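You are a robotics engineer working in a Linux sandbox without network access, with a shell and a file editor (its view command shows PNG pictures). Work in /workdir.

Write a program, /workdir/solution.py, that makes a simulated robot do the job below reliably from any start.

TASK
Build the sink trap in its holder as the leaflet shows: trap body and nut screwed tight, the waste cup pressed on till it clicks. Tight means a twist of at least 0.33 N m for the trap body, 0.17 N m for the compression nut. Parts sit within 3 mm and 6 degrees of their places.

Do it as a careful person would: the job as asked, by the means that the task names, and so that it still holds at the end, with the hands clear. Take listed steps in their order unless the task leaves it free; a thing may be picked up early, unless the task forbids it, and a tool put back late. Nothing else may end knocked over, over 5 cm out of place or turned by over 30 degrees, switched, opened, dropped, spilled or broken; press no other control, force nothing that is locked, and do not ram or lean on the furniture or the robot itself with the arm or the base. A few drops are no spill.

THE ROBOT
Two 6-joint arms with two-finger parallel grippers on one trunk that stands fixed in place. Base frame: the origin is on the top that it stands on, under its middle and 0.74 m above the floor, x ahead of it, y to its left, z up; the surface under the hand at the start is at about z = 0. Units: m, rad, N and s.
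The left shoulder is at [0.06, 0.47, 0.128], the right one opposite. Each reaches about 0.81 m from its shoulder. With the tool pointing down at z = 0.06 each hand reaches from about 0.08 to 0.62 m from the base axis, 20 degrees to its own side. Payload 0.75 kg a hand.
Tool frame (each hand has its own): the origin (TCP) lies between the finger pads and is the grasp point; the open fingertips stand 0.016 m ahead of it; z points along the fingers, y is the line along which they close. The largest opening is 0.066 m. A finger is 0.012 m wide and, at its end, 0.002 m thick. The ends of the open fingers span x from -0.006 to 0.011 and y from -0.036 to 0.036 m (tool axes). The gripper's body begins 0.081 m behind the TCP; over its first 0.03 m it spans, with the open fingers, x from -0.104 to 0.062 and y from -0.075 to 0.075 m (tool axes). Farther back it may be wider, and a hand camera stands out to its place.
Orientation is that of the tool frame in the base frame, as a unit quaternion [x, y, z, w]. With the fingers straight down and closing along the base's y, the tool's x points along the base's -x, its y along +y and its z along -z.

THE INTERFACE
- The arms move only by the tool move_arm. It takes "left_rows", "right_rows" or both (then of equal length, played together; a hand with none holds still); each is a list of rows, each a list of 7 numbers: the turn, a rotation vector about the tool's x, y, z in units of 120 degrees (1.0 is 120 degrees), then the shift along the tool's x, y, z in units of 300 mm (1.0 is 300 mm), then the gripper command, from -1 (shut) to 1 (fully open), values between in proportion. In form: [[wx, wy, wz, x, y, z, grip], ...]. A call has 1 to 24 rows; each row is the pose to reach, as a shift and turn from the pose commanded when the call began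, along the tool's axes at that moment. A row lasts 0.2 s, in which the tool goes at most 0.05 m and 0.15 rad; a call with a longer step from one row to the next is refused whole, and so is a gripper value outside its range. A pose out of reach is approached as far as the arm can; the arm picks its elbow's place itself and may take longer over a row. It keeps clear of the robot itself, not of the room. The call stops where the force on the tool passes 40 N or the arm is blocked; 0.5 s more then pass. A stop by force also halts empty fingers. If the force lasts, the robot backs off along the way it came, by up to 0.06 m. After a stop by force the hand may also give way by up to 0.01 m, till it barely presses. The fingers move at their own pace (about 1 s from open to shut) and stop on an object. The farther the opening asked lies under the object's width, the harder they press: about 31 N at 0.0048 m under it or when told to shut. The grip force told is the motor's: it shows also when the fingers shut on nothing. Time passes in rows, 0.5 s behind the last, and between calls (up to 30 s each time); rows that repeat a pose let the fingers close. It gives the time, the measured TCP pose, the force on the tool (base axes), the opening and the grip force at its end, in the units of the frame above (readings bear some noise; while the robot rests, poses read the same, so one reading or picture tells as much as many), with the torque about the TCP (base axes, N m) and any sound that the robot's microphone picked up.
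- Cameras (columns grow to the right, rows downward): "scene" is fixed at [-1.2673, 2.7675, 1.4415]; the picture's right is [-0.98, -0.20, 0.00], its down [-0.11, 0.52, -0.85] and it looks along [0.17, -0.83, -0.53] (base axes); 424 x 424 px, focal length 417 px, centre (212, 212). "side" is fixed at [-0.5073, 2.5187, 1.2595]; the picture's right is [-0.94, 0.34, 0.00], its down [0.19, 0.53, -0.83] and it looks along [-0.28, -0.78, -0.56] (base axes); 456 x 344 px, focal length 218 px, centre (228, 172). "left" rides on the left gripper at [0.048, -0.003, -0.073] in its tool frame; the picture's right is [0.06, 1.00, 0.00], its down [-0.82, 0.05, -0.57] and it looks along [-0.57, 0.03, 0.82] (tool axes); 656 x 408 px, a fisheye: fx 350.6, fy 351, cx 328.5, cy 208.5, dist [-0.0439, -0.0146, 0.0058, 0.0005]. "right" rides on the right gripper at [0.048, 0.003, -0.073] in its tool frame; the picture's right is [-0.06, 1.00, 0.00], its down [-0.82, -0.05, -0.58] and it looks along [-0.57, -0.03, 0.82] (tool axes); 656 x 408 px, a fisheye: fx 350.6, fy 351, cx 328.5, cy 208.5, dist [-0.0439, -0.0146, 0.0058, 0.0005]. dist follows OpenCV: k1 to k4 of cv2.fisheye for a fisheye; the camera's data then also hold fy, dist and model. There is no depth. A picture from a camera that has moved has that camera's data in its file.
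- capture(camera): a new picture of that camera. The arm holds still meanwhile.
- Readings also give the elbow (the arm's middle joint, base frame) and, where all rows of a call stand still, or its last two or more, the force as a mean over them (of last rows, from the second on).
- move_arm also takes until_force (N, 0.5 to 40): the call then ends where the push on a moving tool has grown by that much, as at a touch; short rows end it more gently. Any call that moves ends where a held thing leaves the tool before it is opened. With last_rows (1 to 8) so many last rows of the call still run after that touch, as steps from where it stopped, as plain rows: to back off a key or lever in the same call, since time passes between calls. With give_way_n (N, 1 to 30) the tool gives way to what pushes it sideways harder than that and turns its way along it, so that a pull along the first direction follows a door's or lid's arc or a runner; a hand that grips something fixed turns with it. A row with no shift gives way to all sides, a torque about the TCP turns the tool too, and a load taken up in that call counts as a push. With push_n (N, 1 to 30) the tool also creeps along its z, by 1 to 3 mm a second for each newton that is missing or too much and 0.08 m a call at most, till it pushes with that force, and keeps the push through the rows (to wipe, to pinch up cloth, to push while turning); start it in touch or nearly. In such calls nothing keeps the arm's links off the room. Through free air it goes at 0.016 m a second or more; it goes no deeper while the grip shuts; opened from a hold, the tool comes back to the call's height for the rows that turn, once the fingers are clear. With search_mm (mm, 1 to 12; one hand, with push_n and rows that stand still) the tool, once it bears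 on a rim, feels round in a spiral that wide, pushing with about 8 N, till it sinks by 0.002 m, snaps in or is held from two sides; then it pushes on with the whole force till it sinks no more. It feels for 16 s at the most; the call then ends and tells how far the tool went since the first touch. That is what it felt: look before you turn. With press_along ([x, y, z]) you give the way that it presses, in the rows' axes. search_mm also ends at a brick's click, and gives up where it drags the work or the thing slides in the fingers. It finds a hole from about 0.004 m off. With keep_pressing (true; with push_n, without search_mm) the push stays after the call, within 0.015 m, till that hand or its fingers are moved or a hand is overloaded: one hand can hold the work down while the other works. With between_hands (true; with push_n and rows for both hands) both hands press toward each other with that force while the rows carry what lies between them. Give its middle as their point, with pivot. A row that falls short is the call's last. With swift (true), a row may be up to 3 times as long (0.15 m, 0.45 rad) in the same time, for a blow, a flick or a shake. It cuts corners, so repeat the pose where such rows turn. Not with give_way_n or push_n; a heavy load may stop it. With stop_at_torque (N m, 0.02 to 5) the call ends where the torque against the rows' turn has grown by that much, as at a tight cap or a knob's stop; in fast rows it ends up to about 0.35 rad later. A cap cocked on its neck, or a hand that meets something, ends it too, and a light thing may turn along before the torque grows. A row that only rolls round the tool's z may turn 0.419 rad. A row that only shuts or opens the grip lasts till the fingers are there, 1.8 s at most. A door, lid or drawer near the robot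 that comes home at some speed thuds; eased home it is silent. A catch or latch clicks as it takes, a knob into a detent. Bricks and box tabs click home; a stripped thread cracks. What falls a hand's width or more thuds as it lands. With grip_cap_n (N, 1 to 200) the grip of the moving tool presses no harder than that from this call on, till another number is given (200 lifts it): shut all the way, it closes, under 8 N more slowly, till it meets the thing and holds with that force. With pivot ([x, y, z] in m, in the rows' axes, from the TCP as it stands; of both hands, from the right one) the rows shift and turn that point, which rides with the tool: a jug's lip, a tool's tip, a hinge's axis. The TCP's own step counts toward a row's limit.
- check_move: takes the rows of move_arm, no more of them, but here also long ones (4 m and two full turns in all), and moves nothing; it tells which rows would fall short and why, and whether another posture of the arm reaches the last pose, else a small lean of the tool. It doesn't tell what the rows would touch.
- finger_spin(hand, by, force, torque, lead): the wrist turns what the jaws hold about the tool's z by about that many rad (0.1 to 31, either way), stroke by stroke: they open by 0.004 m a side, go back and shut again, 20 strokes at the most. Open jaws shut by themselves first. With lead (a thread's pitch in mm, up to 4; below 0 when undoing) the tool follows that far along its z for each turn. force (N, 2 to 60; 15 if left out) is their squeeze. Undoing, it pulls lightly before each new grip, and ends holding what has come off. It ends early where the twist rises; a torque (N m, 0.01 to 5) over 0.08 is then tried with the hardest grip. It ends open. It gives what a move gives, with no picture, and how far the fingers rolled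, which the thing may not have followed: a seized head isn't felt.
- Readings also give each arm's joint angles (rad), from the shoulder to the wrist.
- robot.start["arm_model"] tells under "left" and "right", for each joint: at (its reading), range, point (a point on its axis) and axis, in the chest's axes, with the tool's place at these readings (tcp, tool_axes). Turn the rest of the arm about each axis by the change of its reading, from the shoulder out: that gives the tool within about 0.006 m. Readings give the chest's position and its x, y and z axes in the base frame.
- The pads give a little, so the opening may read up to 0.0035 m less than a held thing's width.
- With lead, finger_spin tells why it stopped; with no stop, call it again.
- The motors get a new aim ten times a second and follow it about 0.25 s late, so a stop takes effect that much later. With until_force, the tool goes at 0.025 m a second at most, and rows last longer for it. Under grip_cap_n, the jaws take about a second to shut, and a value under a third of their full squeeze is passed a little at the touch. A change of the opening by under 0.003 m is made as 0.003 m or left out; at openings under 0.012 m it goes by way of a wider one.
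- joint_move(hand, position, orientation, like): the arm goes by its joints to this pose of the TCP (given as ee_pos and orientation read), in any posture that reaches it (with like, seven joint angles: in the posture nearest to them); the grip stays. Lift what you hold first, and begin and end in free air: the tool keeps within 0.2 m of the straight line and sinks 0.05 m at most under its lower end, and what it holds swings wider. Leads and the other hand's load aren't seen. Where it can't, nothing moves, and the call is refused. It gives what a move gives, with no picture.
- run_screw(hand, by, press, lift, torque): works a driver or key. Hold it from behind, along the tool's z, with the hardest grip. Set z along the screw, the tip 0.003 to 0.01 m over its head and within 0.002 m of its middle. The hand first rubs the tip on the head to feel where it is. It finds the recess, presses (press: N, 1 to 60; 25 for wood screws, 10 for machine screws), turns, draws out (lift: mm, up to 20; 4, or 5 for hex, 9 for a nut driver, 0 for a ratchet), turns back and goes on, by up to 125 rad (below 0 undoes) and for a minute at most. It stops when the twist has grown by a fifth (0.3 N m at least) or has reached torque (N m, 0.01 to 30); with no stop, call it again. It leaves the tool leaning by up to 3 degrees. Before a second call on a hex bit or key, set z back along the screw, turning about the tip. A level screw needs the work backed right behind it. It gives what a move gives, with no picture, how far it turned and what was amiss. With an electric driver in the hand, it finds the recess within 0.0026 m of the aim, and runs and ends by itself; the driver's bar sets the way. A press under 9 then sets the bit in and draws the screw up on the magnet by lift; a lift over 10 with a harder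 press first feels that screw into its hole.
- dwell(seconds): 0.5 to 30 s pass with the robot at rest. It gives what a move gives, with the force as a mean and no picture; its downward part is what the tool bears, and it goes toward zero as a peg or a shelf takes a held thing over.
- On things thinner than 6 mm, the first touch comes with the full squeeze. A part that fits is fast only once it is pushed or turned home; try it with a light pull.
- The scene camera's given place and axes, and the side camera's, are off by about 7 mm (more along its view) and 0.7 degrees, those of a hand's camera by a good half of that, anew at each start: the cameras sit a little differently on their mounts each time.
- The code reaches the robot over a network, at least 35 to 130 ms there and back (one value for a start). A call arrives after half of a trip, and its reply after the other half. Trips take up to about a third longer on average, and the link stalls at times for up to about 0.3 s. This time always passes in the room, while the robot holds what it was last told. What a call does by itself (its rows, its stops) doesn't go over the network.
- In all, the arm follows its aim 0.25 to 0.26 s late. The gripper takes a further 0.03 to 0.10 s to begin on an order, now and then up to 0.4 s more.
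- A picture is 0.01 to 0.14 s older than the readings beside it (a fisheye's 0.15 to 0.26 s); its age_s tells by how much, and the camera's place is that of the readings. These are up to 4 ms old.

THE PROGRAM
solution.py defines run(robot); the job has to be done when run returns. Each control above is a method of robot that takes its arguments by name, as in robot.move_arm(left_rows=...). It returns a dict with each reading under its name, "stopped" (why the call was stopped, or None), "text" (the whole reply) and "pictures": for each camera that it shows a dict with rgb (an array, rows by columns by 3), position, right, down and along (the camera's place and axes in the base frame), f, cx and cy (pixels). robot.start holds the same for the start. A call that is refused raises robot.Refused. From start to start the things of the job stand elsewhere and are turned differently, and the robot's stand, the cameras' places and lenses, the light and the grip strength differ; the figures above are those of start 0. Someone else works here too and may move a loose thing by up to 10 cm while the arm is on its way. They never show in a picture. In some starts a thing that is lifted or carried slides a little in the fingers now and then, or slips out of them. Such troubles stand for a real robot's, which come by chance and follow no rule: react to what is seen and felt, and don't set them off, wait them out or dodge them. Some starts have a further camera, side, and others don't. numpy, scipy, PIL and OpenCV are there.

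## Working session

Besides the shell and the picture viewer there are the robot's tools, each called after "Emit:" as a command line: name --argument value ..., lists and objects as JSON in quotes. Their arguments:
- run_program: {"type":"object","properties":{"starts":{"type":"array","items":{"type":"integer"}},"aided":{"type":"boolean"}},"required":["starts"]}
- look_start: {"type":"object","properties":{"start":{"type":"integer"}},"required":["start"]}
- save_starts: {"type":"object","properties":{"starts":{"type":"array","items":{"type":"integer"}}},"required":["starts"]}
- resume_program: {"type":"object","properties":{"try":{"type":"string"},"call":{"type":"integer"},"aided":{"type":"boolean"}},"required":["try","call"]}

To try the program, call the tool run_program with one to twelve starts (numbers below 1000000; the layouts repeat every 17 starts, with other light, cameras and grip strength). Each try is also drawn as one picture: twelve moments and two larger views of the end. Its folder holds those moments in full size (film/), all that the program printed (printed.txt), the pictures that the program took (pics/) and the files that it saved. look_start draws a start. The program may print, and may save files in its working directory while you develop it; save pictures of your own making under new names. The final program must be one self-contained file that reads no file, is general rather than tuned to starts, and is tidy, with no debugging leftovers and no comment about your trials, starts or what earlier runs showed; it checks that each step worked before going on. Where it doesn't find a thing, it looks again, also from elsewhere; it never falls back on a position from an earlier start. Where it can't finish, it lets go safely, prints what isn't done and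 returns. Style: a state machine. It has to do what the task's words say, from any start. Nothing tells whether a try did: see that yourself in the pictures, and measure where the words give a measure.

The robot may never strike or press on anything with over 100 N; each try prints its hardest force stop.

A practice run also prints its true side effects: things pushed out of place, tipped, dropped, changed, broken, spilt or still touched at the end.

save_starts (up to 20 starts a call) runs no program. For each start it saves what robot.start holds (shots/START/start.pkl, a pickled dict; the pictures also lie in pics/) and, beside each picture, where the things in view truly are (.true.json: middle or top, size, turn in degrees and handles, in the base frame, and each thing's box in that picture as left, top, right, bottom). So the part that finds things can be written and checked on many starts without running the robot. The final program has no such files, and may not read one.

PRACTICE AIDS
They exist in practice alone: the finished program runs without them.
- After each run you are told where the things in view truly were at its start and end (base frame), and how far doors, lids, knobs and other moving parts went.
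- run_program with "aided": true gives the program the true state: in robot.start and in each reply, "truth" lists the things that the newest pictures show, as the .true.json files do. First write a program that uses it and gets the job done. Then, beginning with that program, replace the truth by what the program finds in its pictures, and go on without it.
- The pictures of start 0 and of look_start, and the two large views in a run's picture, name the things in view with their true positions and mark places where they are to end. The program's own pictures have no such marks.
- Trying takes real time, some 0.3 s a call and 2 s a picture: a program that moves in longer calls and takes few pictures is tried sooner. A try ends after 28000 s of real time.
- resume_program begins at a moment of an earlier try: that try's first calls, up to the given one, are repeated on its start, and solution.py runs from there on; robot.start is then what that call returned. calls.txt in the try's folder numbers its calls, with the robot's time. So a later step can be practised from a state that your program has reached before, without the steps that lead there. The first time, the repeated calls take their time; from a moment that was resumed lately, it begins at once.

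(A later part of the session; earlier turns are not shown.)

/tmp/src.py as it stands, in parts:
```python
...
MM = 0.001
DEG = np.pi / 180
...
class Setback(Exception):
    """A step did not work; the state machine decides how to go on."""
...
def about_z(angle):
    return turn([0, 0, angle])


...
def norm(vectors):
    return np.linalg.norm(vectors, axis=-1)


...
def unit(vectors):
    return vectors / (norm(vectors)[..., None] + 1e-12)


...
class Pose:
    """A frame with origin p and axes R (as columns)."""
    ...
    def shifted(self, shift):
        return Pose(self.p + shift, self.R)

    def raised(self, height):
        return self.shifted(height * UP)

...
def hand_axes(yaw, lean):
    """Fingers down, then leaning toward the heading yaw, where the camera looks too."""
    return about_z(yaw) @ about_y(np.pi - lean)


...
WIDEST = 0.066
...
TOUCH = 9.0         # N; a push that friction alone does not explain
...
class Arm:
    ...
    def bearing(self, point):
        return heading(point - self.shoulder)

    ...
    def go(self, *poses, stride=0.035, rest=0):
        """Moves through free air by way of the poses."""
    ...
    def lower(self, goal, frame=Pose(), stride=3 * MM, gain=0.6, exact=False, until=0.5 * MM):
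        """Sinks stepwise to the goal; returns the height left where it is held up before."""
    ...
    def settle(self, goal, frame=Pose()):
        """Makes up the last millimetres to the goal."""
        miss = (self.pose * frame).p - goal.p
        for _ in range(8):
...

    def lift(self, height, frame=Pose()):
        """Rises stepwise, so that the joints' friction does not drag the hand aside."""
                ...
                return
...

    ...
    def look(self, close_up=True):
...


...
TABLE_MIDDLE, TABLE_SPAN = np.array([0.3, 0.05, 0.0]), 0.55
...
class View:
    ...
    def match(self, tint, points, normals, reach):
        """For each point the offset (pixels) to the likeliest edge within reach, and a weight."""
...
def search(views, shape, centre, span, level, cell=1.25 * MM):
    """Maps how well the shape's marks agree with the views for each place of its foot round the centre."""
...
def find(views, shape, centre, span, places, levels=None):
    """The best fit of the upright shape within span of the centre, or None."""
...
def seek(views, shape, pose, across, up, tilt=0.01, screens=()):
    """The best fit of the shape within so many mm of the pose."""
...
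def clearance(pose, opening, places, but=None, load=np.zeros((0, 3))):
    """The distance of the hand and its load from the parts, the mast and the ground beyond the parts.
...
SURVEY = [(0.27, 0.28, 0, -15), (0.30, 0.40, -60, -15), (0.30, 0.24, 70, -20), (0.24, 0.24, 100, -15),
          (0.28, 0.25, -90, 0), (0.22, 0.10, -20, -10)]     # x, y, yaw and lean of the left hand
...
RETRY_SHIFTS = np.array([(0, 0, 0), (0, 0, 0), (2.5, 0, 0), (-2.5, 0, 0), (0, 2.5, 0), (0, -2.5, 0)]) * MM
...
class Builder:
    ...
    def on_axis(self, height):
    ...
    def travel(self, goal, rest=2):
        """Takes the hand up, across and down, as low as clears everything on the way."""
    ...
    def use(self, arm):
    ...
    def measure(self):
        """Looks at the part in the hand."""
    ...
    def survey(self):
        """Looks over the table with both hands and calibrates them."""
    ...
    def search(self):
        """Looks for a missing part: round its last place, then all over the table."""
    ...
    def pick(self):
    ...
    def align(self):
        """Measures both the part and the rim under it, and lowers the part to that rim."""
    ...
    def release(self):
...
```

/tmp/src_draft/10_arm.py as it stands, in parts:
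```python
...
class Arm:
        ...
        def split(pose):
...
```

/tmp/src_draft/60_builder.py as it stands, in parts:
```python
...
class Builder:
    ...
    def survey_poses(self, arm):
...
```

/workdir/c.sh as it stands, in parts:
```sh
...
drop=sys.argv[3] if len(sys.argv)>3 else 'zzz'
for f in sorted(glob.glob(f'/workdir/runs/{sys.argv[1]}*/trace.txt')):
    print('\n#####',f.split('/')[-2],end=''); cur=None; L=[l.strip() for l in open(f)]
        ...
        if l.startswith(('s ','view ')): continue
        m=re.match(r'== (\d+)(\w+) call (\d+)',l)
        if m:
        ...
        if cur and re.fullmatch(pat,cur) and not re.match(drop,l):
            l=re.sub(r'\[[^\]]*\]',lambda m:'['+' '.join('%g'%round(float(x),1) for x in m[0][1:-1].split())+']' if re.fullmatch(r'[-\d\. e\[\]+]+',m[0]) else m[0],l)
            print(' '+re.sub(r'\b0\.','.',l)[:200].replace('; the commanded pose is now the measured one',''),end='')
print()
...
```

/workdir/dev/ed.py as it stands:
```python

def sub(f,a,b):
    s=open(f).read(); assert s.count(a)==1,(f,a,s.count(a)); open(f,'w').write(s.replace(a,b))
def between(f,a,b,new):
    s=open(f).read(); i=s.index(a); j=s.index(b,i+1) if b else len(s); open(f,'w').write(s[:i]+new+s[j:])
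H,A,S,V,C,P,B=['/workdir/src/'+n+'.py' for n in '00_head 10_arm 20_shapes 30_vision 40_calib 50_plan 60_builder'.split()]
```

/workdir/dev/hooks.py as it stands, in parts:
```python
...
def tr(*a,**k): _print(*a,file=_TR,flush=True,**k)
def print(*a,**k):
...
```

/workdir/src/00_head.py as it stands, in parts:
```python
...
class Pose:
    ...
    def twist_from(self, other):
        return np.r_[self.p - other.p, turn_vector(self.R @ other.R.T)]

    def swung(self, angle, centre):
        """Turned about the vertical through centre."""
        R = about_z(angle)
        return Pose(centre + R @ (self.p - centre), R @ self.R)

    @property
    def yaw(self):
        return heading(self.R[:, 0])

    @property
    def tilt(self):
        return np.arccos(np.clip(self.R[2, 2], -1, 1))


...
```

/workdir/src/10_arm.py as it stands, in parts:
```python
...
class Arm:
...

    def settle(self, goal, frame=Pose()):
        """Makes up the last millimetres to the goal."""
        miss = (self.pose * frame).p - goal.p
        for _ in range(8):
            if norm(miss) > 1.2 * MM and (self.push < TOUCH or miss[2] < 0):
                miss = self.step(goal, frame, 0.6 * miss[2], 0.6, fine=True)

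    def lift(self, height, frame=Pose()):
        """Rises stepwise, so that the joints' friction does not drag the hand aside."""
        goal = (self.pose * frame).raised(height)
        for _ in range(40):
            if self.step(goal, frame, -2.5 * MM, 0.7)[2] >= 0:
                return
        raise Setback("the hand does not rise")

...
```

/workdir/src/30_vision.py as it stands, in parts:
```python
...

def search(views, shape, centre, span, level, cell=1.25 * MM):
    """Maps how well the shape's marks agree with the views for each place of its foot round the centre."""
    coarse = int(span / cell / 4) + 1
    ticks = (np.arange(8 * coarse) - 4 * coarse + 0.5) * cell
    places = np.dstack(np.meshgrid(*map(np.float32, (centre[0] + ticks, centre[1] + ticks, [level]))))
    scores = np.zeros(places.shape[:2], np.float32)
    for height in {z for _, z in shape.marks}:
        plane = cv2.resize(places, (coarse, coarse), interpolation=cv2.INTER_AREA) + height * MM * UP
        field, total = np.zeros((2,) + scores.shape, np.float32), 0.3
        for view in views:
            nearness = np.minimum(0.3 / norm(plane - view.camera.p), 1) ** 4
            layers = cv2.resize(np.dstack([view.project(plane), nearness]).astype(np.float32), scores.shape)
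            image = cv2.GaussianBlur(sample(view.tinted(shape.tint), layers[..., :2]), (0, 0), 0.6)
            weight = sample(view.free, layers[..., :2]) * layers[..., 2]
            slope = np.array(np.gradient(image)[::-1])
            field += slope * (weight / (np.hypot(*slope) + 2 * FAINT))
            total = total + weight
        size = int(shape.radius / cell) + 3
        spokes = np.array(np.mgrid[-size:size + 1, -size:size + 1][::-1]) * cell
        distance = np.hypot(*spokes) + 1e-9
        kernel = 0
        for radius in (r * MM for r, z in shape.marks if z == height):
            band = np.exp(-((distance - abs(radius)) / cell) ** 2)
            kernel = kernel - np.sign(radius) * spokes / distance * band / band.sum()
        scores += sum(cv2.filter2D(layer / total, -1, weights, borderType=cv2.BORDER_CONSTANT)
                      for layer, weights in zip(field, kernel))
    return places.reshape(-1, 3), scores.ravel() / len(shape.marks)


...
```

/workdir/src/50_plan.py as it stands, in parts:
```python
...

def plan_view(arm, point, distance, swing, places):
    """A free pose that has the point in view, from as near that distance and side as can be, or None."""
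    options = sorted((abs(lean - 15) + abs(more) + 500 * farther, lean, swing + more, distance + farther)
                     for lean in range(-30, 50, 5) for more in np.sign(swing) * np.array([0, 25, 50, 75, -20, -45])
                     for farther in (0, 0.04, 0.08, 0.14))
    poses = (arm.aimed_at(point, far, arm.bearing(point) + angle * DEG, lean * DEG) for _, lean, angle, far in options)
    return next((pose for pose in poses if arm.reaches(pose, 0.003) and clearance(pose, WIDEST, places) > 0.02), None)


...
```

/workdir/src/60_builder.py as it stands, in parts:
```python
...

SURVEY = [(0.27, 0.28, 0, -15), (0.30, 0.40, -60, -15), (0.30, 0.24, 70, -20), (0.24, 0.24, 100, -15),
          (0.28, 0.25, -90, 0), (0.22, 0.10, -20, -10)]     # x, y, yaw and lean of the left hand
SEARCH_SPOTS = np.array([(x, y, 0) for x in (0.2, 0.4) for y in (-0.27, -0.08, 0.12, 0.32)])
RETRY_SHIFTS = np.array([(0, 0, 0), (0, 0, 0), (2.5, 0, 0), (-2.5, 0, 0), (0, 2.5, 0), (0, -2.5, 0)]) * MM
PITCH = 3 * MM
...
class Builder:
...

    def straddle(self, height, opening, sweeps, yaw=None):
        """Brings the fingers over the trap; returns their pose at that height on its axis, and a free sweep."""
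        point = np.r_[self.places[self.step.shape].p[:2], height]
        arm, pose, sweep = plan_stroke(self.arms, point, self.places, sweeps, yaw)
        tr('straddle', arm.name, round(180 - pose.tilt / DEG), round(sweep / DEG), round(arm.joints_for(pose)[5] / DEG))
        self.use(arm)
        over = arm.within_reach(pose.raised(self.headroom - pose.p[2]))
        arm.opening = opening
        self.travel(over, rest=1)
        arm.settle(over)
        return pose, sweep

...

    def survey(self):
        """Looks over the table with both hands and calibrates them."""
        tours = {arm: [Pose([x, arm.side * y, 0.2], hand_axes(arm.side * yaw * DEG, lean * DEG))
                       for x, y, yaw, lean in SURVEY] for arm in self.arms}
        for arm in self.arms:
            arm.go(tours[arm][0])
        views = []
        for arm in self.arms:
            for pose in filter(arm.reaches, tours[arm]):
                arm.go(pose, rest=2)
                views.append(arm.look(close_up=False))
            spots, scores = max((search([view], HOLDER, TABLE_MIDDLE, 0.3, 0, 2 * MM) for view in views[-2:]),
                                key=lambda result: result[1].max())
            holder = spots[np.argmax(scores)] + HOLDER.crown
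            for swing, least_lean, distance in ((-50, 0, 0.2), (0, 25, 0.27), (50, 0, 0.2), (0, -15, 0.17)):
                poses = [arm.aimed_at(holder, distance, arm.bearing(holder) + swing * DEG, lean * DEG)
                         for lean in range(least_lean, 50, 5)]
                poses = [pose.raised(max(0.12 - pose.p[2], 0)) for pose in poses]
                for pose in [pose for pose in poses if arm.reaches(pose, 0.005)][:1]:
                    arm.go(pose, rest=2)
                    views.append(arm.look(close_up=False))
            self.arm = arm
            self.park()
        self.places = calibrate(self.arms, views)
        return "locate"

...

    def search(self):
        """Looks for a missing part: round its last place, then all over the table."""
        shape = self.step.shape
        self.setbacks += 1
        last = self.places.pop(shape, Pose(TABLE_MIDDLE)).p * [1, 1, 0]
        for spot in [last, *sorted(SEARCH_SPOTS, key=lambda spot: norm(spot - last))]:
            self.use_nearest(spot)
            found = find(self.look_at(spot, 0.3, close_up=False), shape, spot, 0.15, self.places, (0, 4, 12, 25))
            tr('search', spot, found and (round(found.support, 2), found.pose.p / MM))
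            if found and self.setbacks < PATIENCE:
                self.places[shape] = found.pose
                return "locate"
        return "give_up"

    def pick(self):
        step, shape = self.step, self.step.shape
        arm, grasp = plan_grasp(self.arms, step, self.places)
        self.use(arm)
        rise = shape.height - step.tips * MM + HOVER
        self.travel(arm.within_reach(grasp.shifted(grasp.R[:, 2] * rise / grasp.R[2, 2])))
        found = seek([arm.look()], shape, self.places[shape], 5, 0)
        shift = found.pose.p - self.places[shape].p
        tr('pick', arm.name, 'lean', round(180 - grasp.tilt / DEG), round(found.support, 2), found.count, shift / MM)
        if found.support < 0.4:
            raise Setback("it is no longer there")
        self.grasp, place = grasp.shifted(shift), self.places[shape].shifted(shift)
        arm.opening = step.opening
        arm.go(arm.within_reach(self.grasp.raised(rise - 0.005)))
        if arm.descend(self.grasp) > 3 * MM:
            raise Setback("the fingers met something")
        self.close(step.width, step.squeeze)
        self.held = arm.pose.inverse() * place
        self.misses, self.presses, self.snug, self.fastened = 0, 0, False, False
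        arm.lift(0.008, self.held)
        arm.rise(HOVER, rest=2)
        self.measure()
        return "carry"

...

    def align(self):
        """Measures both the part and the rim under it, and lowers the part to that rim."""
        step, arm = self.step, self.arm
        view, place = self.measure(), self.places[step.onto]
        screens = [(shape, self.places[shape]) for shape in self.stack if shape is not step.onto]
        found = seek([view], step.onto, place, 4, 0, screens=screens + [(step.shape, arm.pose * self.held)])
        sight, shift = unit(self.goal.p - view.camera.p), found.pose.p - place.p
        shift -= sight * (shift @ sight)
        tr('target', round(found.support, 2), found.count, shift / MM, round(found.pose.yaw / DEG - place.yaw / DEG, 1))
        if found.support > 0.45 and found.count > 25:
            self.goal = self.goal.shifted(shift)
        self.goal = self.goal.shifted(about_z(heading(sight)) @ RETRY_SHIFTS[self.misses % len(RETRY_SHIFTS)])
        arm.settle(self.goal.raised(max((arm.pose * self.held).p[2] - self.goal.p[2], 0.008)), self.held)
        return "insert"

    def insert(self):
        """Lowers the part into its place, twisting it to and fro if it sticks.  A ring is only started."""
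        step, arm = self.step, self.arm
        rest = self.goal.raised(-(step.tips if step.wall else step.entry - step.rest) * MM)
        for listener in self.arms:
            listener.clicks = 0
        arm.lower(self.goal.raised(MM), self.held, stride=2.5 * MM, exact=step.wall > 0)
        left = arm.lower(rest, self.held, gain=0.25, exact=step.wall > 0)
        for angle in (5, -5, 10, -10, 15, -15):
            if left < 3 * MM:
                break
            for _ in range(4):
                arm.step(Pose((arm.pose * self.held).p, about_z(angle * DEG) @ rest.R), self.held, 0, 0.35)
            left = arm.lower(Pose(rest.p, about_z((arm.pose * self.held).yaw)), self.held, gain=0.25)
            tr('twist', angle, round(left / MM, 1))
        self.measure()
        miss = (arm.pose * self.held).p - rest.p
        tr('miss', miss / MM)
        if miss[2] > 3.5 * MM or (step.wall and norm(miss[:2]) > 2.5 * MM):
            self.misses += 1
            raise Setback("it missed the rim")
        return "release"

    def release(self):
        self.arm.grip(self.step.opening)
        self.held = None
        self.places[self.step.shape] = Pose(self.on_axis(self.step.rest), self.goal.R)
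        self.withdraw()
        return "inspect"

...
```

View /tmp/a.png

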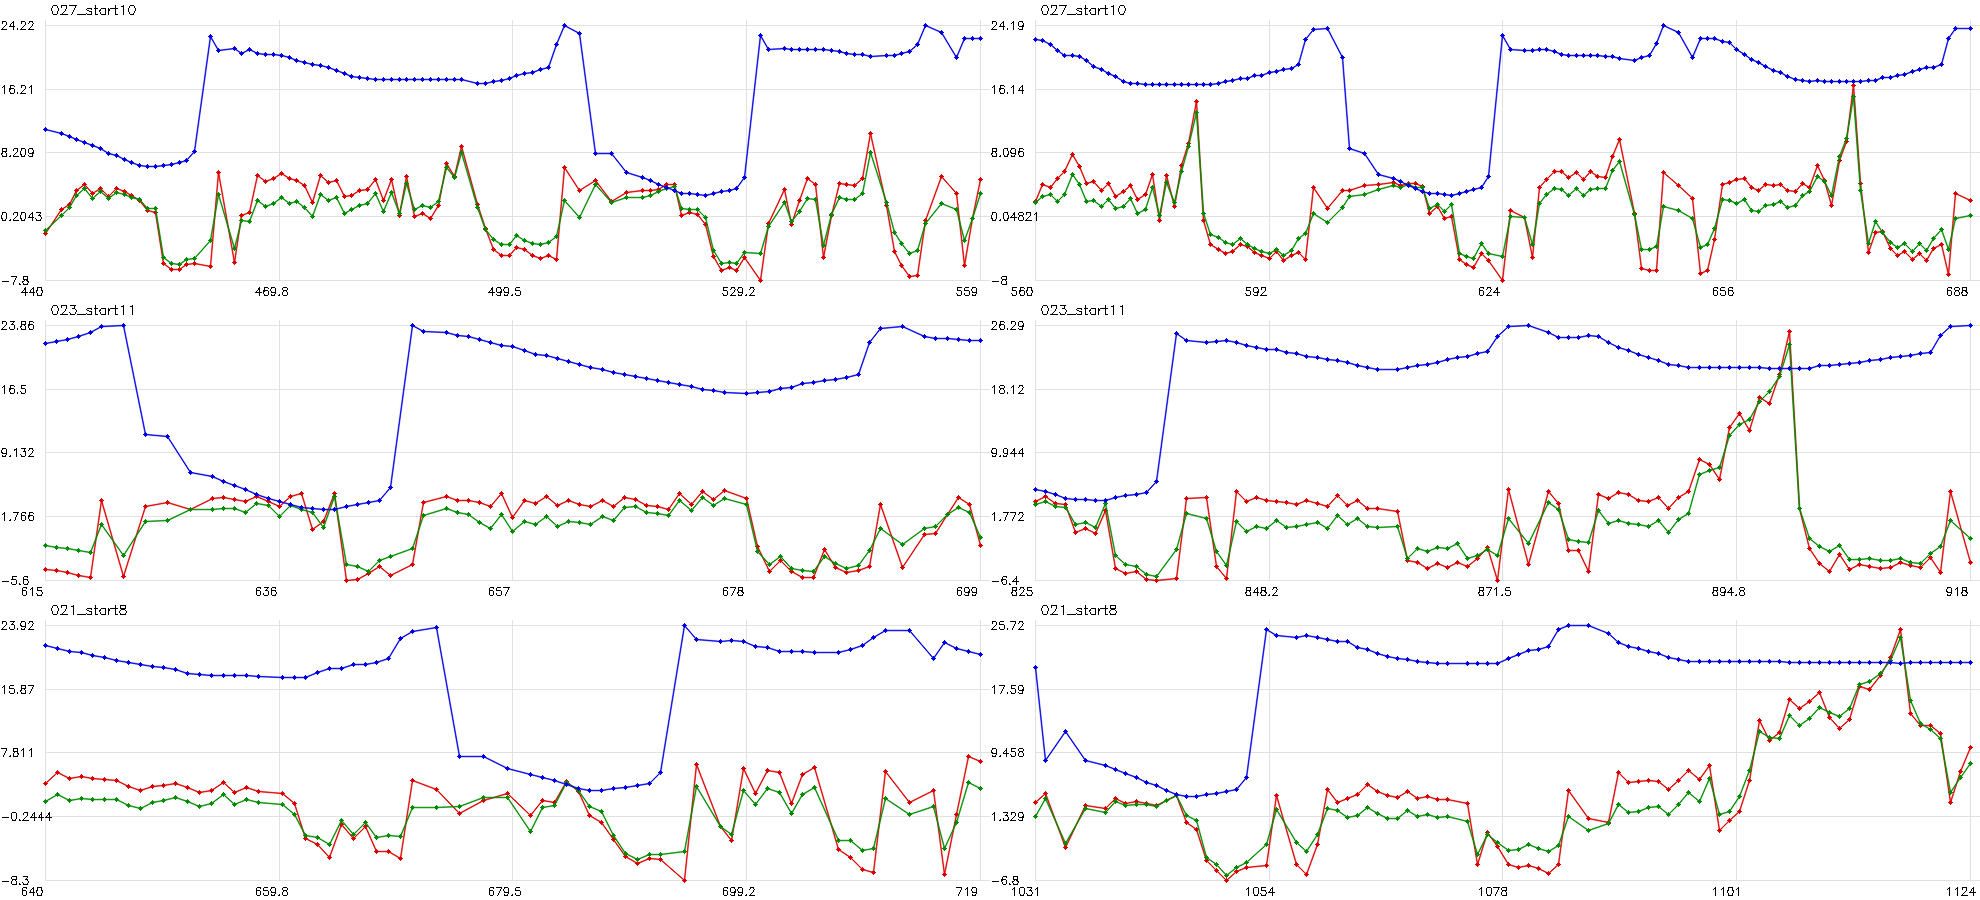

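```bash
cd /workdir/dev && python3 - <<'E'
from ed import *
between(A,"    def settle(","    def lift(",'''    def settle(self, goal, frame=Pose(), within=1.2 * MM):
        """Makes up the last millimetres to the goal."""
        miss = (self.pose * frame).p - goal.p
        for _ in range(10):
            if (norm(miss[:2]) > within or abs(miss[2]) > 1.2 * MM) and (self.push < TOUCH or miss[2] < 0):
                miss = self.step(goal, frame, 0.6 * miss[2], 0.5, fine=True)

''')
between(B,"    def align(","    def release(",'''    def align(self):
        step, arm = self.step, self.arm
        self.sight()
        if step.wall:
            return "centre"
        self.goal = self.goal.shifted(about_z(arm.bearing(self.goal.p)) @ RETRY_SHIFTS[self.misses % len(RETRY_SHIFTS)])
        arm.settle(self.goal.raised(max(self.miss[2], 0.008)), self.held)
        return "insert"

    def centre(self):
        """Brings a ring down to the rim and centres it there, so that it can fall into its place."""
        self.arm.lower(self.goal.raised(1.5 * MM), self.held, stride=2.5 * MM, exact=True)
        for _ in range(4):
            self.arm.settle(self.goal.raised((1.5 - self.step.tips) * MM), self.held, within=0.5 * MM)
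            self.sight()
            tr('miss', self.miss / MM, round((self.arm.pose * self.held).tilt / DEG))
            if norm(self.miss[:2]) < 0.8 * MM and self.miss[2] < 2.5 * MM:
                return "release"
        raise Setback("it does not come over the rim")

    def insert(self):
        """Lowers the part into its place, twisting it to and fro if it sticks."""
        step, arm = self.step, self.arm
        rest = self.goal.raised((step.rest - step.entry) * MM)
        for listener in self.arms:
            listener.clicks = 0
        arm.lower(self.goal.raised(MM), self.held, stride=2.5 * MM)
        left = arm.lower(rest, self.held, gain=0.25)
        for angle in (5, -5, 10, -10, 15, -15):
            if left < 3 * MM:
                break
            for _ in range(4):
                arm.step(Pose((arm.pose * self.held).p, about_z(angle * DEG) @ rest.R), self.held, 0, 0.35)
            left = arm.lower(Pose(rest.p, about_z((arm.pose * self.held).yaw)), self.held, gain=0.25)
            tr('twist', angle, round(left / MM, 1))
        self.measure()
        tr('miss', ((arm.pose * self.held).p - rest.p) / MM)
        if (arm.pose * self.held).p[2] > rest.p[2] + 3.5 * MM:
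            self.misses += 1
            raise Setback("it missed the rim")
        return "release"

''')
sub(B,'''    @property
    def headroom''','''    def sight(self):
        """Measures the part in the hand and the rim under it in one picture."""
        step, view = self.step, self.measure()
        place, rim = self.places[step.onto], self.on_axis(step.entry)
        screens = [(shape, self.places[shape]) for shape in self.stack if shape is not step.onto]
        found = seek([view], step.onto, place, 4, 0, screens=screens + [(step.shape, self.arm.pose * self.held)])
        ray, shift = unit(rim - view.camera.p), found.pose.p - place.p
        shift -= ray * (shift @ ray)
        tr('target', round(found.support, 2), found.count, shift / MM)
        if found.support > 0.4 and found.count > 25:
            self.goal = Pose(rim + shift, self.goal.R)

    @property
    def miss(self):
        return (self.arm.pose * self.held).p - self.goal.p

    @property
    def headroom''')
between(B,"    def survey(","            spots, scores = max(",'''    def survey(self):
        """Looks over the table with both hands and calibrates them."""
        for arm in self.arms:
            arm.go(survey_poses(arm)[0])
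        views = []
        for arm in self.arms:
            for pose in survey_poses(arm):
                arm.go(pose, rest=2)
                views.append(arm.look(close_up=False))
''')
between(B,"SURVEY = ","RETRY_SHIFTS","")
sub(P,'''HOVER = ''','''SURVEY = [(0.27, 0.28, 0, -15), (0.30, 0.40, -60, -15), (0.30, 0.24, 70, -20), (0.24, 0.24, 100, -15),
          (0.28, 0.25, -90, 0), (0.22, 0.10, -20, -10)]     # x, y, yaw and lean of the left hand
HOVER = ''')
sub(P,'''def plan_view''','''def survey_poses(arm):
    poses = (Pose([x, arm.side * y, 0.2], hand_axes(arm.side * yaw * DEG, lean * DEG)) for x, y, yaw, lean in SURVEY)
    return list(filter(arm.reaches, poses))


def plan_view''')
between(B,"    def search(","    def pick(",'''    def search(self):
        """Looks for a missing part all over the table."""
        shape = self.step.shape
        self.setbacks += 1
        last = self.places.pop(shape, Pose(TABLE_MIDDLE)).p
        views = []
        for arm in sorted(self.arms, key=lambda arm: norm(last - arm.shoulder)):
            self.use(arm)
            for pose in survey_poses(arm):
                if clearance(pose, WIDEST, self.places) > HOVER:
                    self.travel(pose)
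                    views.append(arm.look(close_up=False))
            found = find(views, shape, TABLE_MIDDLE, TABLE_SPAN, self.places, (0, 4, 12, 25))
            tr('search', found and (round(found.support, 2), found.pose.p / MM))
            if found and self.setbacks < 3:
                self.places[shape] = found.pose
                return "locate"
        return "give_up"

''')
E
cd ..; ./mk.py
```

```text
(no output)
```

Emit:
run_program --starts '[0,1,3,4,6,15]' --aided true

```text
start 0: the program ran to its end; ended at 807 s after 710 calls; force stops 0; side effects: none; picture: runs/029_start0/film.png
truly, at the start (base frame, m): trap holder middle [0.346, 0.06, 0.02], turned 132.0 degrees; trap bowl middle [0.364, 0.4, 0.035], turned -81.0 degrees; sediment catcher middle [0.382, 0.281, 0.034], turned -81.0 degrees; bowl seal middle [0.298, 0.268, 0.015], turned -81.0 degrees; inlet pipe middle [0.385, -0.15, 0.041], turned -90.0 degrees; pipe seal middle [0.3, -0.15, 0.016], turned -90.0 degrees; thrust ring middle [0.22, -0.15, 0.015], turned -90.0 degrees; strainer basket middle [0.307, -0.26, 0.02], turned -90.0 degrees; trap body middle [0.249, 0.405, 0.038], turned 146.0 degrees; compression nut middle [0.23, -0.26, 0.018], turned -90.0 degrees; waste cup middle [0.385, -0.26, 0.024], turned -90.0 degrees; grey parts tray middle [0.299, 0.329, 0.008], turned -81.0 degrees; black parts tray middle [0.305, -0.215, 0.008], turned -90.0 degrees; sink trap leaflet middle [0.598, 0.107, 0.133], turned -94.0 degrees
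truly, at the end (base frame, m): trap holder middle [0.346, 0.06, 0.02], turned 132.0 degrees; trap bowl middle [0.346, 0.06, 0.056], turned -111.0 degrees; bowl seal middle [0.345, 0.061, 0.074], turned -132.0 degrees; inlet pipe middle [0.344, 0.06, 0.151], turned -72.0 degrees; pipe seal middle [0.334, 0.056, 0.182], turned -62.0 degrees; thrust ring middle [0.22, -0.15, 0.015], turned -90.0 degrees; strainer basket middle [0.307, -0.26, 0.02], turned -90.0 degrees; trap body middle [0.35, 0.052, 0.11], turned -64.0 degrees; compression nut middle [0.23, -0.26, 0.018], turned -90.0 degrees; waste cup middle [0.385, -0.26, 0.024], turned -90.0 degrees; grey parts tray middle [0.298, 0.329, 0.008], turned -82.0 degrees; yellow t-shirt middle [0.398, -0.525, 0.036], its own corners (two of the hem, then the upper outer ends) [[0.363, -0.469, 0.006], [0.377, -0.509, 0.006], [0.348, -0.604, 0.009], [0.491, -0.488, 0.005]], the middle of its top edge [0.444, -0.605, 0.013], 25% lying open; black parts tray middle [0.305, -0.215, 0.008], turned -90.0 degrees; washing basket middle [0.41, -0.518, 0.038], turned -180.0 degrees; sink trap leaflet middle [0.598, 0.107, 0.133], turned -94.0 degrees
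END 5give_up 710

start 1: the program ran to its end; ended at 1078 s after 932 calls; force stops 0; side effects: none; picture: runs/029_start1/film.png
truly, at the start (base frame, m): trap holder middle [0.288, -0.024, 0.02], turned -105.0 degrees; trap bowl middle [0.337, 0.299, 0.035], turned -89.0 degrees; sediment catcher middle [0.34, 0.179, 0.034], turned -89.0 degrees; bowl seal middle [0.255, 0.177, 0.015], turned -89.0 degrees; inlet pipe middle [0.328, -0.262, 0.041], turned -88.0 degrees; pipe seal middle [0.243, -0.264, 0.016], turned -88.0 degrees; thrust ring middle [0.163, -0.267, 0.015], turned -88.0 degrees; strainer basket middle [0.254, -0.374, 0.02], turned -88.0 degrees; trap body middle [0.205, 0.382, 0.034], turned -59.0 degrees; compression nut middle [0.163, -0.365, 0.018], turned -77.0 degrees; waste cup middle [0.332, -0.372, 0.024], turned -88.0 degrees; sink trap leaflet middle [0.541, 0.075, 0.133], turned -97.0 degrees; grey parts tray middle [0.263, 0.237, 0.008], turned -89.0 degrees; black parts tray middle [0.25, -0.329, 0.008], turned -88.0 degrees; yellow t-shirt middle [0.348, -0.625, 0.036], its own corners (two of the hem, then the upper outer ends) [[0.313, -0.57, 0.006], [0.327, -0.609, 0.006], [0.299, -0.704, 0.009], [0.441, -0.588, 0.005]], the middle of its top edge [0.394, -0.705, 0.013], 25% lying open
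truly, at the end (base frame, m): trap holder middle [0.288, -0.024, 0.02], turned -106.0 degrees; trap bowl middle [0.288, -0.024, 0.056], turned -48.0 degrees; bowl seal middle [0.287, -0.024, 0.073], turned -144.0 degrees; inlet pipe middle [0.288, -0.024, 0.15], turned -109.0 degrees; pipe seal middle [0.288, -0.024, 0.148], turned -40.0 degrees; thrust ring middle [0.288, -0.024, 0.154], turned -44.0 degrees; strainer basket middle [0.287, -0.024, 0.208], turned -7.0 degrees; trap body middle [0.291, -0.015, 0.11], turned 73.0 degrees; compression nut middle [0.288, -0.024, 0.147], turned 113.0 degrees; waste cup middle [0.288, -0.024, 0.191], turned 1.0 degrees; black parts tray middle [0.25, -0.329, 0.008], turned -88.0 degrees; grey parts tray middle [0.263, 0.237, 0.008], turned -89.0 degrees; yellow t-shirt middle [0.348, -0.625, 0.036], its own corners (two of the hem, then the upper outer ends) [[0.313, -0.57, 0.006], [0.327, -0.609, 0.006], [0.299, -0.704, 0.009], [0.441, -0.588, 0.005]], the middle of its top edge [0.394, -0.705, 0.013], 25% lying open; washing basket middle [0.36, -0.618, 0.038], turned -180.0 degrees; sink trap leaflet middle [0.541, 0.075, 0.133], turned -97.0 degrees
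END 10finish 932

start 3: the program ran to its end; ended at 1101 s after 949 calls; force stops 0; side effects: none; picture: runs/029_start3/film.png
truly, at the start (base frame, m): trap holder middle [0.193, 0.081, 0.02], turned -179.0 degrees; trap bowl middle [0.353, 0.37, 0.035], turned -95.0 degrees; sediment catcher middle [0.342, 0.251, 0.034], turned -95.0 degrees; bowl seal middle [0.258, 0.258, 0.015], turned -95.0 degrees; inlet pipe middle [0.321, -0.151, 0.041], turned -87.0 degrees; pipe seal middle [0.236, -0.156, 0.016], turned -87.0 degrees; thrust ring middle [0.156, -0.161, 0.015], turned -87.0 degrees; strainer basket middle [0.25, -0.266, 0.02], turned -87.0 degrees; trap body middle [0.223, 0.355, 0.038], turned 69.0 degrees; compression nut middle [0.173, -0.27, 0.018], turned -87.0 degrees; waste cup middle [0.327, -0.261, 0.024], turned -87.0 degrees; black parts tray middle [0.245, -0.221, 0.008], turned -87.0 degrees; sink trap leaflet middle [0.532, 0.103, 0.133], turned -90.0 degrees; grey parts tray middle [0.273, 0.317, 0.008], turned -95.0 degrees; yellow t-shirt middle [0.348, -0.526, 0.036], its own corners (two of the hem, then the upper outer ends) [[0.312, -0.47, 0.006], [0.327, -0.509, 0.006], [0.298, -0.604, 0.009], [0.441, -0.488, 0.005]], the middle of its top edge [0.393, -0.605, 0.013], 25% lying open; washing basket middle [0.36, -0.518, 0.038], turned 180.0 degrees
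truly, at the end (base frame, m): trap holder middle [0.193, 0.081, 0.02], turned -179.0 degrees; trap bowl middle [0.193, 0.081, 0.056], turned -62.0 degrees; sediment catcher middle [0.193, 0.081, 0.071], turned -90.0 degrees; bowl seal middle [0.193, 0.081, 0.073], turned 161.0 degrees; inlet pipe middle [0.193, 0.082, 0.15], turned -64.0 degrees; strainer basket middle [0.193, 0.081, 0.208], turned -12.0 degrees; trap body middle [0.184, 0.077, 0.11], turned -156.0 degrees; compression nut middle [0.193, 0.081, 0.147], turned 174.0 degrees; waste cup middle [0.193, 0.082, 0.191], turned -2.0 degrees; grey parts tray middle [0.273, 0.317, 0.008], turned -95.0 degrees; yellow t-shirt middle [0.348, -0.526, 0.036], its own corners (two of the hem, then the upper outer ends) [[0.312, -0.47, 0.006], [0.327, -0.509, 0.006], [0.298, -0.604, 0.009], [0.441, -0.488, 0.005]], the middle of its top edge [0.393, -0.605, 0.013], 25% lying open; washing basket middle [0.36, -0.518, 0.038], turned 180.0 degrees; black parts tray middle [0.245, -0.221, 0.008], turned -87.0 degrees; sink trap leaflet middle [0.532, 0.103, 0.133], turned -90.0 degrees
END 10finish 949

start 4: the program ran to its end; ended at 449 s after 360 calls; force stops 0; side effects: none; picture: runs/029_start4/film.png
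truly, at the start (base frame, m): trap holder middle [0.263, 0.003, 0.02], turned -36.0 degrees; trap bowl middle [0.397, 0.334, 0.035], turned -85.0 degrees; sediment catcher middle [0.407, 0.215, 0.034], turned -85.0 degrees; bowl seal middle [0.322, 0.207, 0.015], turned -85.0 degrees; inlet pipe middle [0.395, -0.205, 0.041], turned -87.0 degrees; pipe seal middle [0.311, -0.209, 0.016], turned -87.0 degrees; thrust ring middle [0.231, -0.213, 0.015], turned -87.0 degrees; strainer basket middle [0.323, -0.318, 0.02], turned -87.0 degrees; trap body middle [0.29, 0.444, 0.034], turned -29.0 degrees; compression nut middle [0.123, -0.327, 0.014], turned -67.0 degrees; waste cup middle [0.401, -0.314, 0.024], turned -87.0 degrees; grey parts tray middle [0.327, 0.268, 0.008], turned -85.0 degrees; black parts tray middle [0.319, -0.273, 0.008], turned -87.0 degrees; sink trap leaflet middle [0.582, -0.002, 0.133], turned -90.0 degrees
truly, at the end (base frame, m): trap holder middle [0.263, 0.003, 0.02], turned -36.0 degrees; trap bowl middle [0.262, 0.003, 0.056], turned -97.0 degrees; sediment catcher middle [0.263, 0.002, 0.071], turned -72.0 degrees; bowl seal middle [0.262, 0.003, 0.08], turned -136.0 degrees; inlet pipe middle [0.395, -0.205, 0.041], turned -87.0 degrees; pipe seal middle [0.311, -0.209, 0.016], turned -87.0 degrees; thrust ring middle [0.231, -0.213, 0.015], turned -87.0 degrees; strainer basket middle [0.323, -0.318, 0.02], turned -87.0 degrees; trap body middle [0.29, 0.444, 0.034], turned -29.0 degrees; compression nut middle [0.123, -0.327, 0.014], turned -67.0 degrees; waste cup middle [0.401, -0.314, 0.024], turned -87.0 degrees; black parts tray middle [0.319, -0.273, 0.008], turned -87.0 degrees; grey parts tray middle [0.327, 0.268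, 0.008], turned -85.0 degrees; yellow t-shirt middle [0.398, -0.575, 0.036], its own corners (two of the hem, then the upper outer ends) [[0.363, -0.519, 0.006], [0.377, -0.559, 0.006], [0.348, -0.654, 0.009], [0.491, -0.538, 0.005]], the middle of its top edge [0.444, -0.655, 0.013], 25% lying open; washing basket middle [0.41, -0.568, 0.038], turned -180.0 degrees
truly, parts that move: mailer front wall turns from 90 (shut) to 0 (open) degrees: 0 at the start, 0 to 0 on the way, 0 at the end
END 2give_up 360

start 6: the program ran to its end; ended at 784 s after 628 calls; force stops 0; side effects: none; picture: runs/029_start6/film.png
truly, at the start (base frame, m): trap holder middle [0.259, 0.074, 0.02], turned -24.0 degrees; trap bowl middle [0.37, 0.404, 0.035], turned -89.0 degrees; sediment catcher middle [0.371, 0.284, 0.034], turned -89.0 degrees; bowl seal middle [0.286, 0.283, 0.015], turned -89.0 degrees; inlet pipe middle [0.391, -0.147, 0.041], turned -84.0 degrees; pipe seal middle [0.306, -0.156, 0.016], turned -84.0 degrees; thrust ring middle [0.226, -0.164, 0.015], turned -84.0 degrees; strainer basket middle [0.324, -0.265, 0.02], turned -84.0 degrees; trap body middle [0.22, 0.411, 0.038], turned 18.0 degrees; compression nut middle [0.101, -0.311, 0.014], turned 93.0 degrees; waste cup middle [0.402, -0.257, 0.024], turned -84.0 degrees; black parts tray middle [0.318, -0.22, 0.008], turned -84.0 degrees; grey parts tray middle [0.296, 0.343, 0.008], turned -89.0 degrees; sink trap leaflet middle [0.597, 0.119, 0.133], turned -95.0 degrees
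truly, at the end (base frame, m): trap holder middle [0.259, 0.074, 0.02], turned -24.0 degrees; trap bowl middle [0.259, 0.074, 0.056], turned -147.0 degrees; inlet pipe middle [0.259, 0.073, 0.15], turned -58.0 degrees; pipe seal middle [0.249, 0.071, 0.181], turned -56.0 degrees; thrust ring middle [0.226, -0.164, 0.015], turned -84.0 degrees; strainer basket middle [0.324, -0.265, 0.02], turned -84.0 degrees; trap body middle [0.251, 0.079, 0.11], turned 149.0 degrees; compression nut middle [0.101, -0.311, 0.014], turned 93.0 degrees; waste cup middle [0.402, -0.257, 0.024], turned -84.0 degrees; grey parts tray middle [0.296, 0.343, 0.008], turned -90.0 degrees; black parts tray middle [0.318, -0.22, 0.008], turned -84.0 degrees; yellow t-shirt middle [0.398, -0.525, 0.036], its own corners (two of the hem, then the upper outer ends) [[0.363, -0.469, 0.006], [0.377, -0.509, 0.006], [0.348, -0.604, 0.009], [0.491, -0.488, 0.005]], the middle of its top edge [0.444, -0.605, 0.013], 25% lying open; washing basket middle [0.41, -0.518, 0.038], turned -180.0 degrees; sink trap leaflet middle [0.597, 0.119, 0.133], turned -95.0 degrees
truly, parts that move: mailer front wall turns from 90 (shut) to 0 (open) degrees: 0 at the start, 0 to 0 on the way, 0 at the end
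END 5give_up 628

start 15: the program ran to its end; ended at 737 s after 619 calls; force stops 0; side effects: none; picture: runs/029_start15/film.png
truly, at the start (base frame, m): trap holder middle [0.384, 0.018, 0.02], turned 17.0 degrees; trap bowl middle [0.418, 0.346, 0.035], turned -87.0 degrees; sediment catcher middle [0.424, 0.226, 0.034], turned -87.0 degrees; bowl seal middle [0.339, 0.222, 0.015], turned -87.0 degrees; inlet pipe middle [0.435, -0.2, 0.041], turned -90.0 degrees; pipe seal middle [0.35, -0.2, 0.016], turned -90.0 degrees; thrust ring middle [0.27, -0.2, 0.015], turned -90.0 degrees; strainer basket middle [0.357, -0.31, 0.02], turned -90.0 degrees; trap body middle [0.329, 0.348, 0.038], turned -125.0 degrees; compression nut middle [0.181, -0.355, 0.014], turned 67.0 degrees; waste cup middle [0.435, -0.31, 0.024], turned -90.0 degrees; grey parts tray middle [0.346, 0.282, 0.008], turned -87.0 degrees; black parts tray middle [0.355, -0.265, 0.008], turned -90.0 degrees; sink trap leaflet middle [0.65, -0.034, 0.133], turned -95.0 degrees
truly, at the end (base frame, m): trap holder middle [0.384, 0.018, 0.02], turned 17.0 degrees; trap bowl middle [0.384, 0.018, 0.056], turned -165.0 degrees; bowl seal middle [0.384, 0.018, 0.074], turned -135.0 degrees; inlet pipe middle [0.384, 0.018, 0.151], turned -62.0 degrees; pipe seal middle [0.385, 0.017, 0.183], turned -40.0 degrees; thrust ring middle [0.269, -0.201, 0.015], turned -90.0 degrees; strainer basket middle [0.357, -0.31, 0.02], turned -90.0 degrees; trap body middle [0.393, 0.023, 0.11], turned 29.0 degrees; compression nut middle [0.181, -0.355, 0.014], turned 67.0 degrees; waste cup middle [0.435, -0.31, 0.024], turned -90.0 degrees; grey parts tray middle [0.346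, 0.282, 0.008], turned -87.0 degrees; black parts tray middle [0.354, -0.265, 0.008], turned -90.0 degrees; yellow t-shirt middle [0.448, -0.575, 0.036], its own corners (two of the hem, then the upper outer ends) [[0.413, -0.519, 0.006], [0.427, -0.559, 0.006], [0.398, -0.654, 0.009], [0.541, -0.538, 0.005]], the middle of its top edge [0.494, -0.655, 0.013], 25% lying open; washing basket middle [0.46, -0.568, 0.038], turned -180.0 degrees
END 5give_up 619
```

```bash
cd /workdir; cat > e.sh <<'E'
#!/bin/bash
# e.sh RUN : only the unusual events
python3 - "$@" <<'P'
import sys,glob,re
for f in sorted(glob.glob(f'/workdir/runs/{sys.argv[1]}*/trace.txt')):
    out=[]; tag=''; last=''
    for l in open(f):
        l=l.strip(); m=re.match(r'== (\d+)(\w+) call (\d+)',l)
        if m: tag=m[1]+m[2][:4]+m[3]; end=m[2]; continue
        w=l.replace('[',' ').replace(']',' ').split()
        if not w or w[0] in('s','view','straddle','hard','tighten','turned') or l.startswith('trap holder ') or 'torque grew' in l or 'snap' in l: continue
        x=[float(t) for t in w[1:] if re.fullmatch(r'-?[\d.]+(e.\d+)?',t)]
        if w[0]=='held' and x[1]>.33 and max(map(abs,x[2:5]))<3 and max(map(abs,x[5:7]))<8: continue
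        if w[0]=='locate' and x[0]>.48 and max(map(abs,x[2:5]))<3: continue
        if w[0]=='pick' and x[1]>.45 and max(map(abs,x[3:6]))<2: continue
        if w[0]=='target' and (x[1]<=25 or x[0]>.4 and max(map(abs,x[2:5]))<1.8): continue
        if w[0]=='miss' and max(map(abs,x[:2]))<2 and x[2]<2.5: continue
        if w[0]=='inspect' and x[0]>.48 and max(map(abs,x[2:4]))<2.5: continue
        if w[0]=='stroke' and max(map(abs,x[:2]))<3 and abs(x[2])<4: continue
        if w[0]=='press' and x[0]<3.5: continue
        l=re.sub(r'\[[^\]]*\]',lambda m:'['+' '.join('%g'%round(float(x),1) for x in m[0][1:-1].split())+']' if re.fullmatch(r'[-\d\. e\[\]+]+',m[0]) else m[0],l)
        out.append((f'<{tag}> ' if tag!=last else '')+re.sub(r'\b0\.','.',l).replace('; the commanded pose is now the measured one','').replace(' move_arm:','')[:130]); last=tag
    print('#####',f.split('/')[-2],tag,' '.join(out)[:int(sys.argv[2]) if len(sys.argv)>2 else 1000])
P
E
chmod +x e.sh; ./e.sh 029
```

```text
##### 029_start0 5give707 <1inse142> held .0119 .21 [-2.3 -.9 5.8 1.6 2 .2] <2insp243> inspect .29 204 [-1.2 -.1 11.2] .7 -45 <3alig311> target .56 34 [-.8 3.3 -.8] <5cent568> miss [.4 .2 5.7] 1 <5insp610> inspect .11 92 [4.4 -.7 .1] 1.2 39 <5pres614> press 25.2 [-1.5 -.8 23.9] [5.1 -9.8 14] <5insp641> inspect .05 97 [-1.4 -2.5 8.8] .2 39 <5pres645> press 33.4 [-3.1 -.1 21.1] [2.1 -5.7 15.7] <5insp676> inspect .14 87 [-0 -4 9.5] 2.8 39 <5sear680> search None search None <5give707> Not done: pipe seal, thrust ring, compression nut, waste cup, strainer basket
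##### 029_start1 10fini931 <1inse140> held .0119 .18 [-7.5 .2 11 -.3 1 -0] <5cent502> target .38 43 [-1.6 0 -.1] <7alig595> target .36 35 [.4 .2 .1] <7inse598> held .0498 .28 [-10.2 -.4 -4 1.1 -16.6 -1.6] <9alig900> target .35 90 [-1 -.8 -.5] <10fini931> The sink trap is built.
##### 029_start15 5give616 <1inse143> held .0118 .17 [-6.9 -0 10.1 .3 .8 -.2] <1insp183> inspect .48 81 [1.5 -1.1 -.7] .9 -35 <3scre296> stroke [-3.5 -.8 -2.9] -70 2.3 .07 .0406 stroke [-3.2 -1.9 .9] -70 2.6 .05 .0395 <5insp544> inspect .07 72 [4.3 3.3 3.5] .9 44 <5pres548> press 38.2 [.2 1.2 37.8] [8.8 -10.8 12.6] <5insp565> inspect .08 94 [2.2 -.6 13.2] 1.3 44 <5pres569> press 37.6 [.1 .3 37.2] [6.1 -6.5 16.4] <5insp585> inspect .11 103 [1.6 -.8 13.8] 1.8 44 <5sear589> search None search None <5give616> Not done: pipe seal, thrust ring, compression nut, waste cup, strainer basket
##### 029_start3 10fini948 <0inse77> twist 5 10.1 twist -5 .5 <1inse145> held .0117 .18 [-5.2 1 4.4 -.8 -2.3 -.3] <3tigh350> TIGHTWAY [15.4 36.3 4.8] <6loca537> TIGHTWAY [22.2 38.9 37.9] thrust ring, locate: there is no free way <6loca539> TIGHTWAY [18.4 37.8 29.6] <6carr561> TIGHTWAY [3 46.9 30.8] <6cent565> miss [-.7 -.3 3.5] 4 <7carr620> TIGHTWAY [7.4 23.7 10.5] <8insp877> inspect .48 388 [1.6 1.1 -.5] .1 84 <10fini948> The sink trap is built.
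##### 029_start4 2give357 <1inse144> held .0119 .15 [-5.6 -.4 8.9 .3 .3 0] <1insp185> inspect .48 72 [.8 -1.6 -.8] .9 15 <2insp239> inspect .37 203 [-.5 -.4 10.3] .6 -52 <2pres243> press 7.2 [.7 -1 7.2] [1.5 -3.8 13] <2pres271> press 6.6 [1.1 -.2 6] [-.1 2.1 12.7] <2insp299> bowl seal, inspect: it is not home <2insp305> bowl seal, inspect: it is not home <2insp311> bowl seal, inspect: it is not home <2insp317> bowl seal, inspect: it is not home <2insp323> bowl seal, inspect: it is not home <2insp329> bowl seal, inspect: it is not home <2insp335> bowl seal, inspect: it is not home <2insp341> bowl seal, inspect: it is not home <2insp347> bowl seal, inspect: it is not home <2insp353> bowl seal, inspect: it is not home <2give357> Not done: bowl seal, trap body, inlet pipe, pipe seal, thrust ring, compression nut, waste cup, strainer basket
##### 029_start6 5give625 <1inse135> held .012 .2 [-5 .1 6.5 -.2 -.7 .4] miss [.6 -.6 2.6] <4insp472> inspect .64 166 [.2 -3.2 -.5] 1.8 23 <5insp531> inspect .05 76 [-3.6 4 5.9] .3 47 <5pres535> press 32.6 [-2 2 20] [1.8 -1.6 3.9] <5insp562> inspect .09 113 [.3 -.1 13.3] 1.4 47 <5pres566> press 15.6 [-.3 -1.8 14.6] [2.6 -4.5 14.2] <5insp594> inspect .13 113 [-1.2 .8 13.9] .9 47 <5sear598> search None search None <5give625> Not done: pipe seal, thrust ring, compression nut, waste cup, strainer basket
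```

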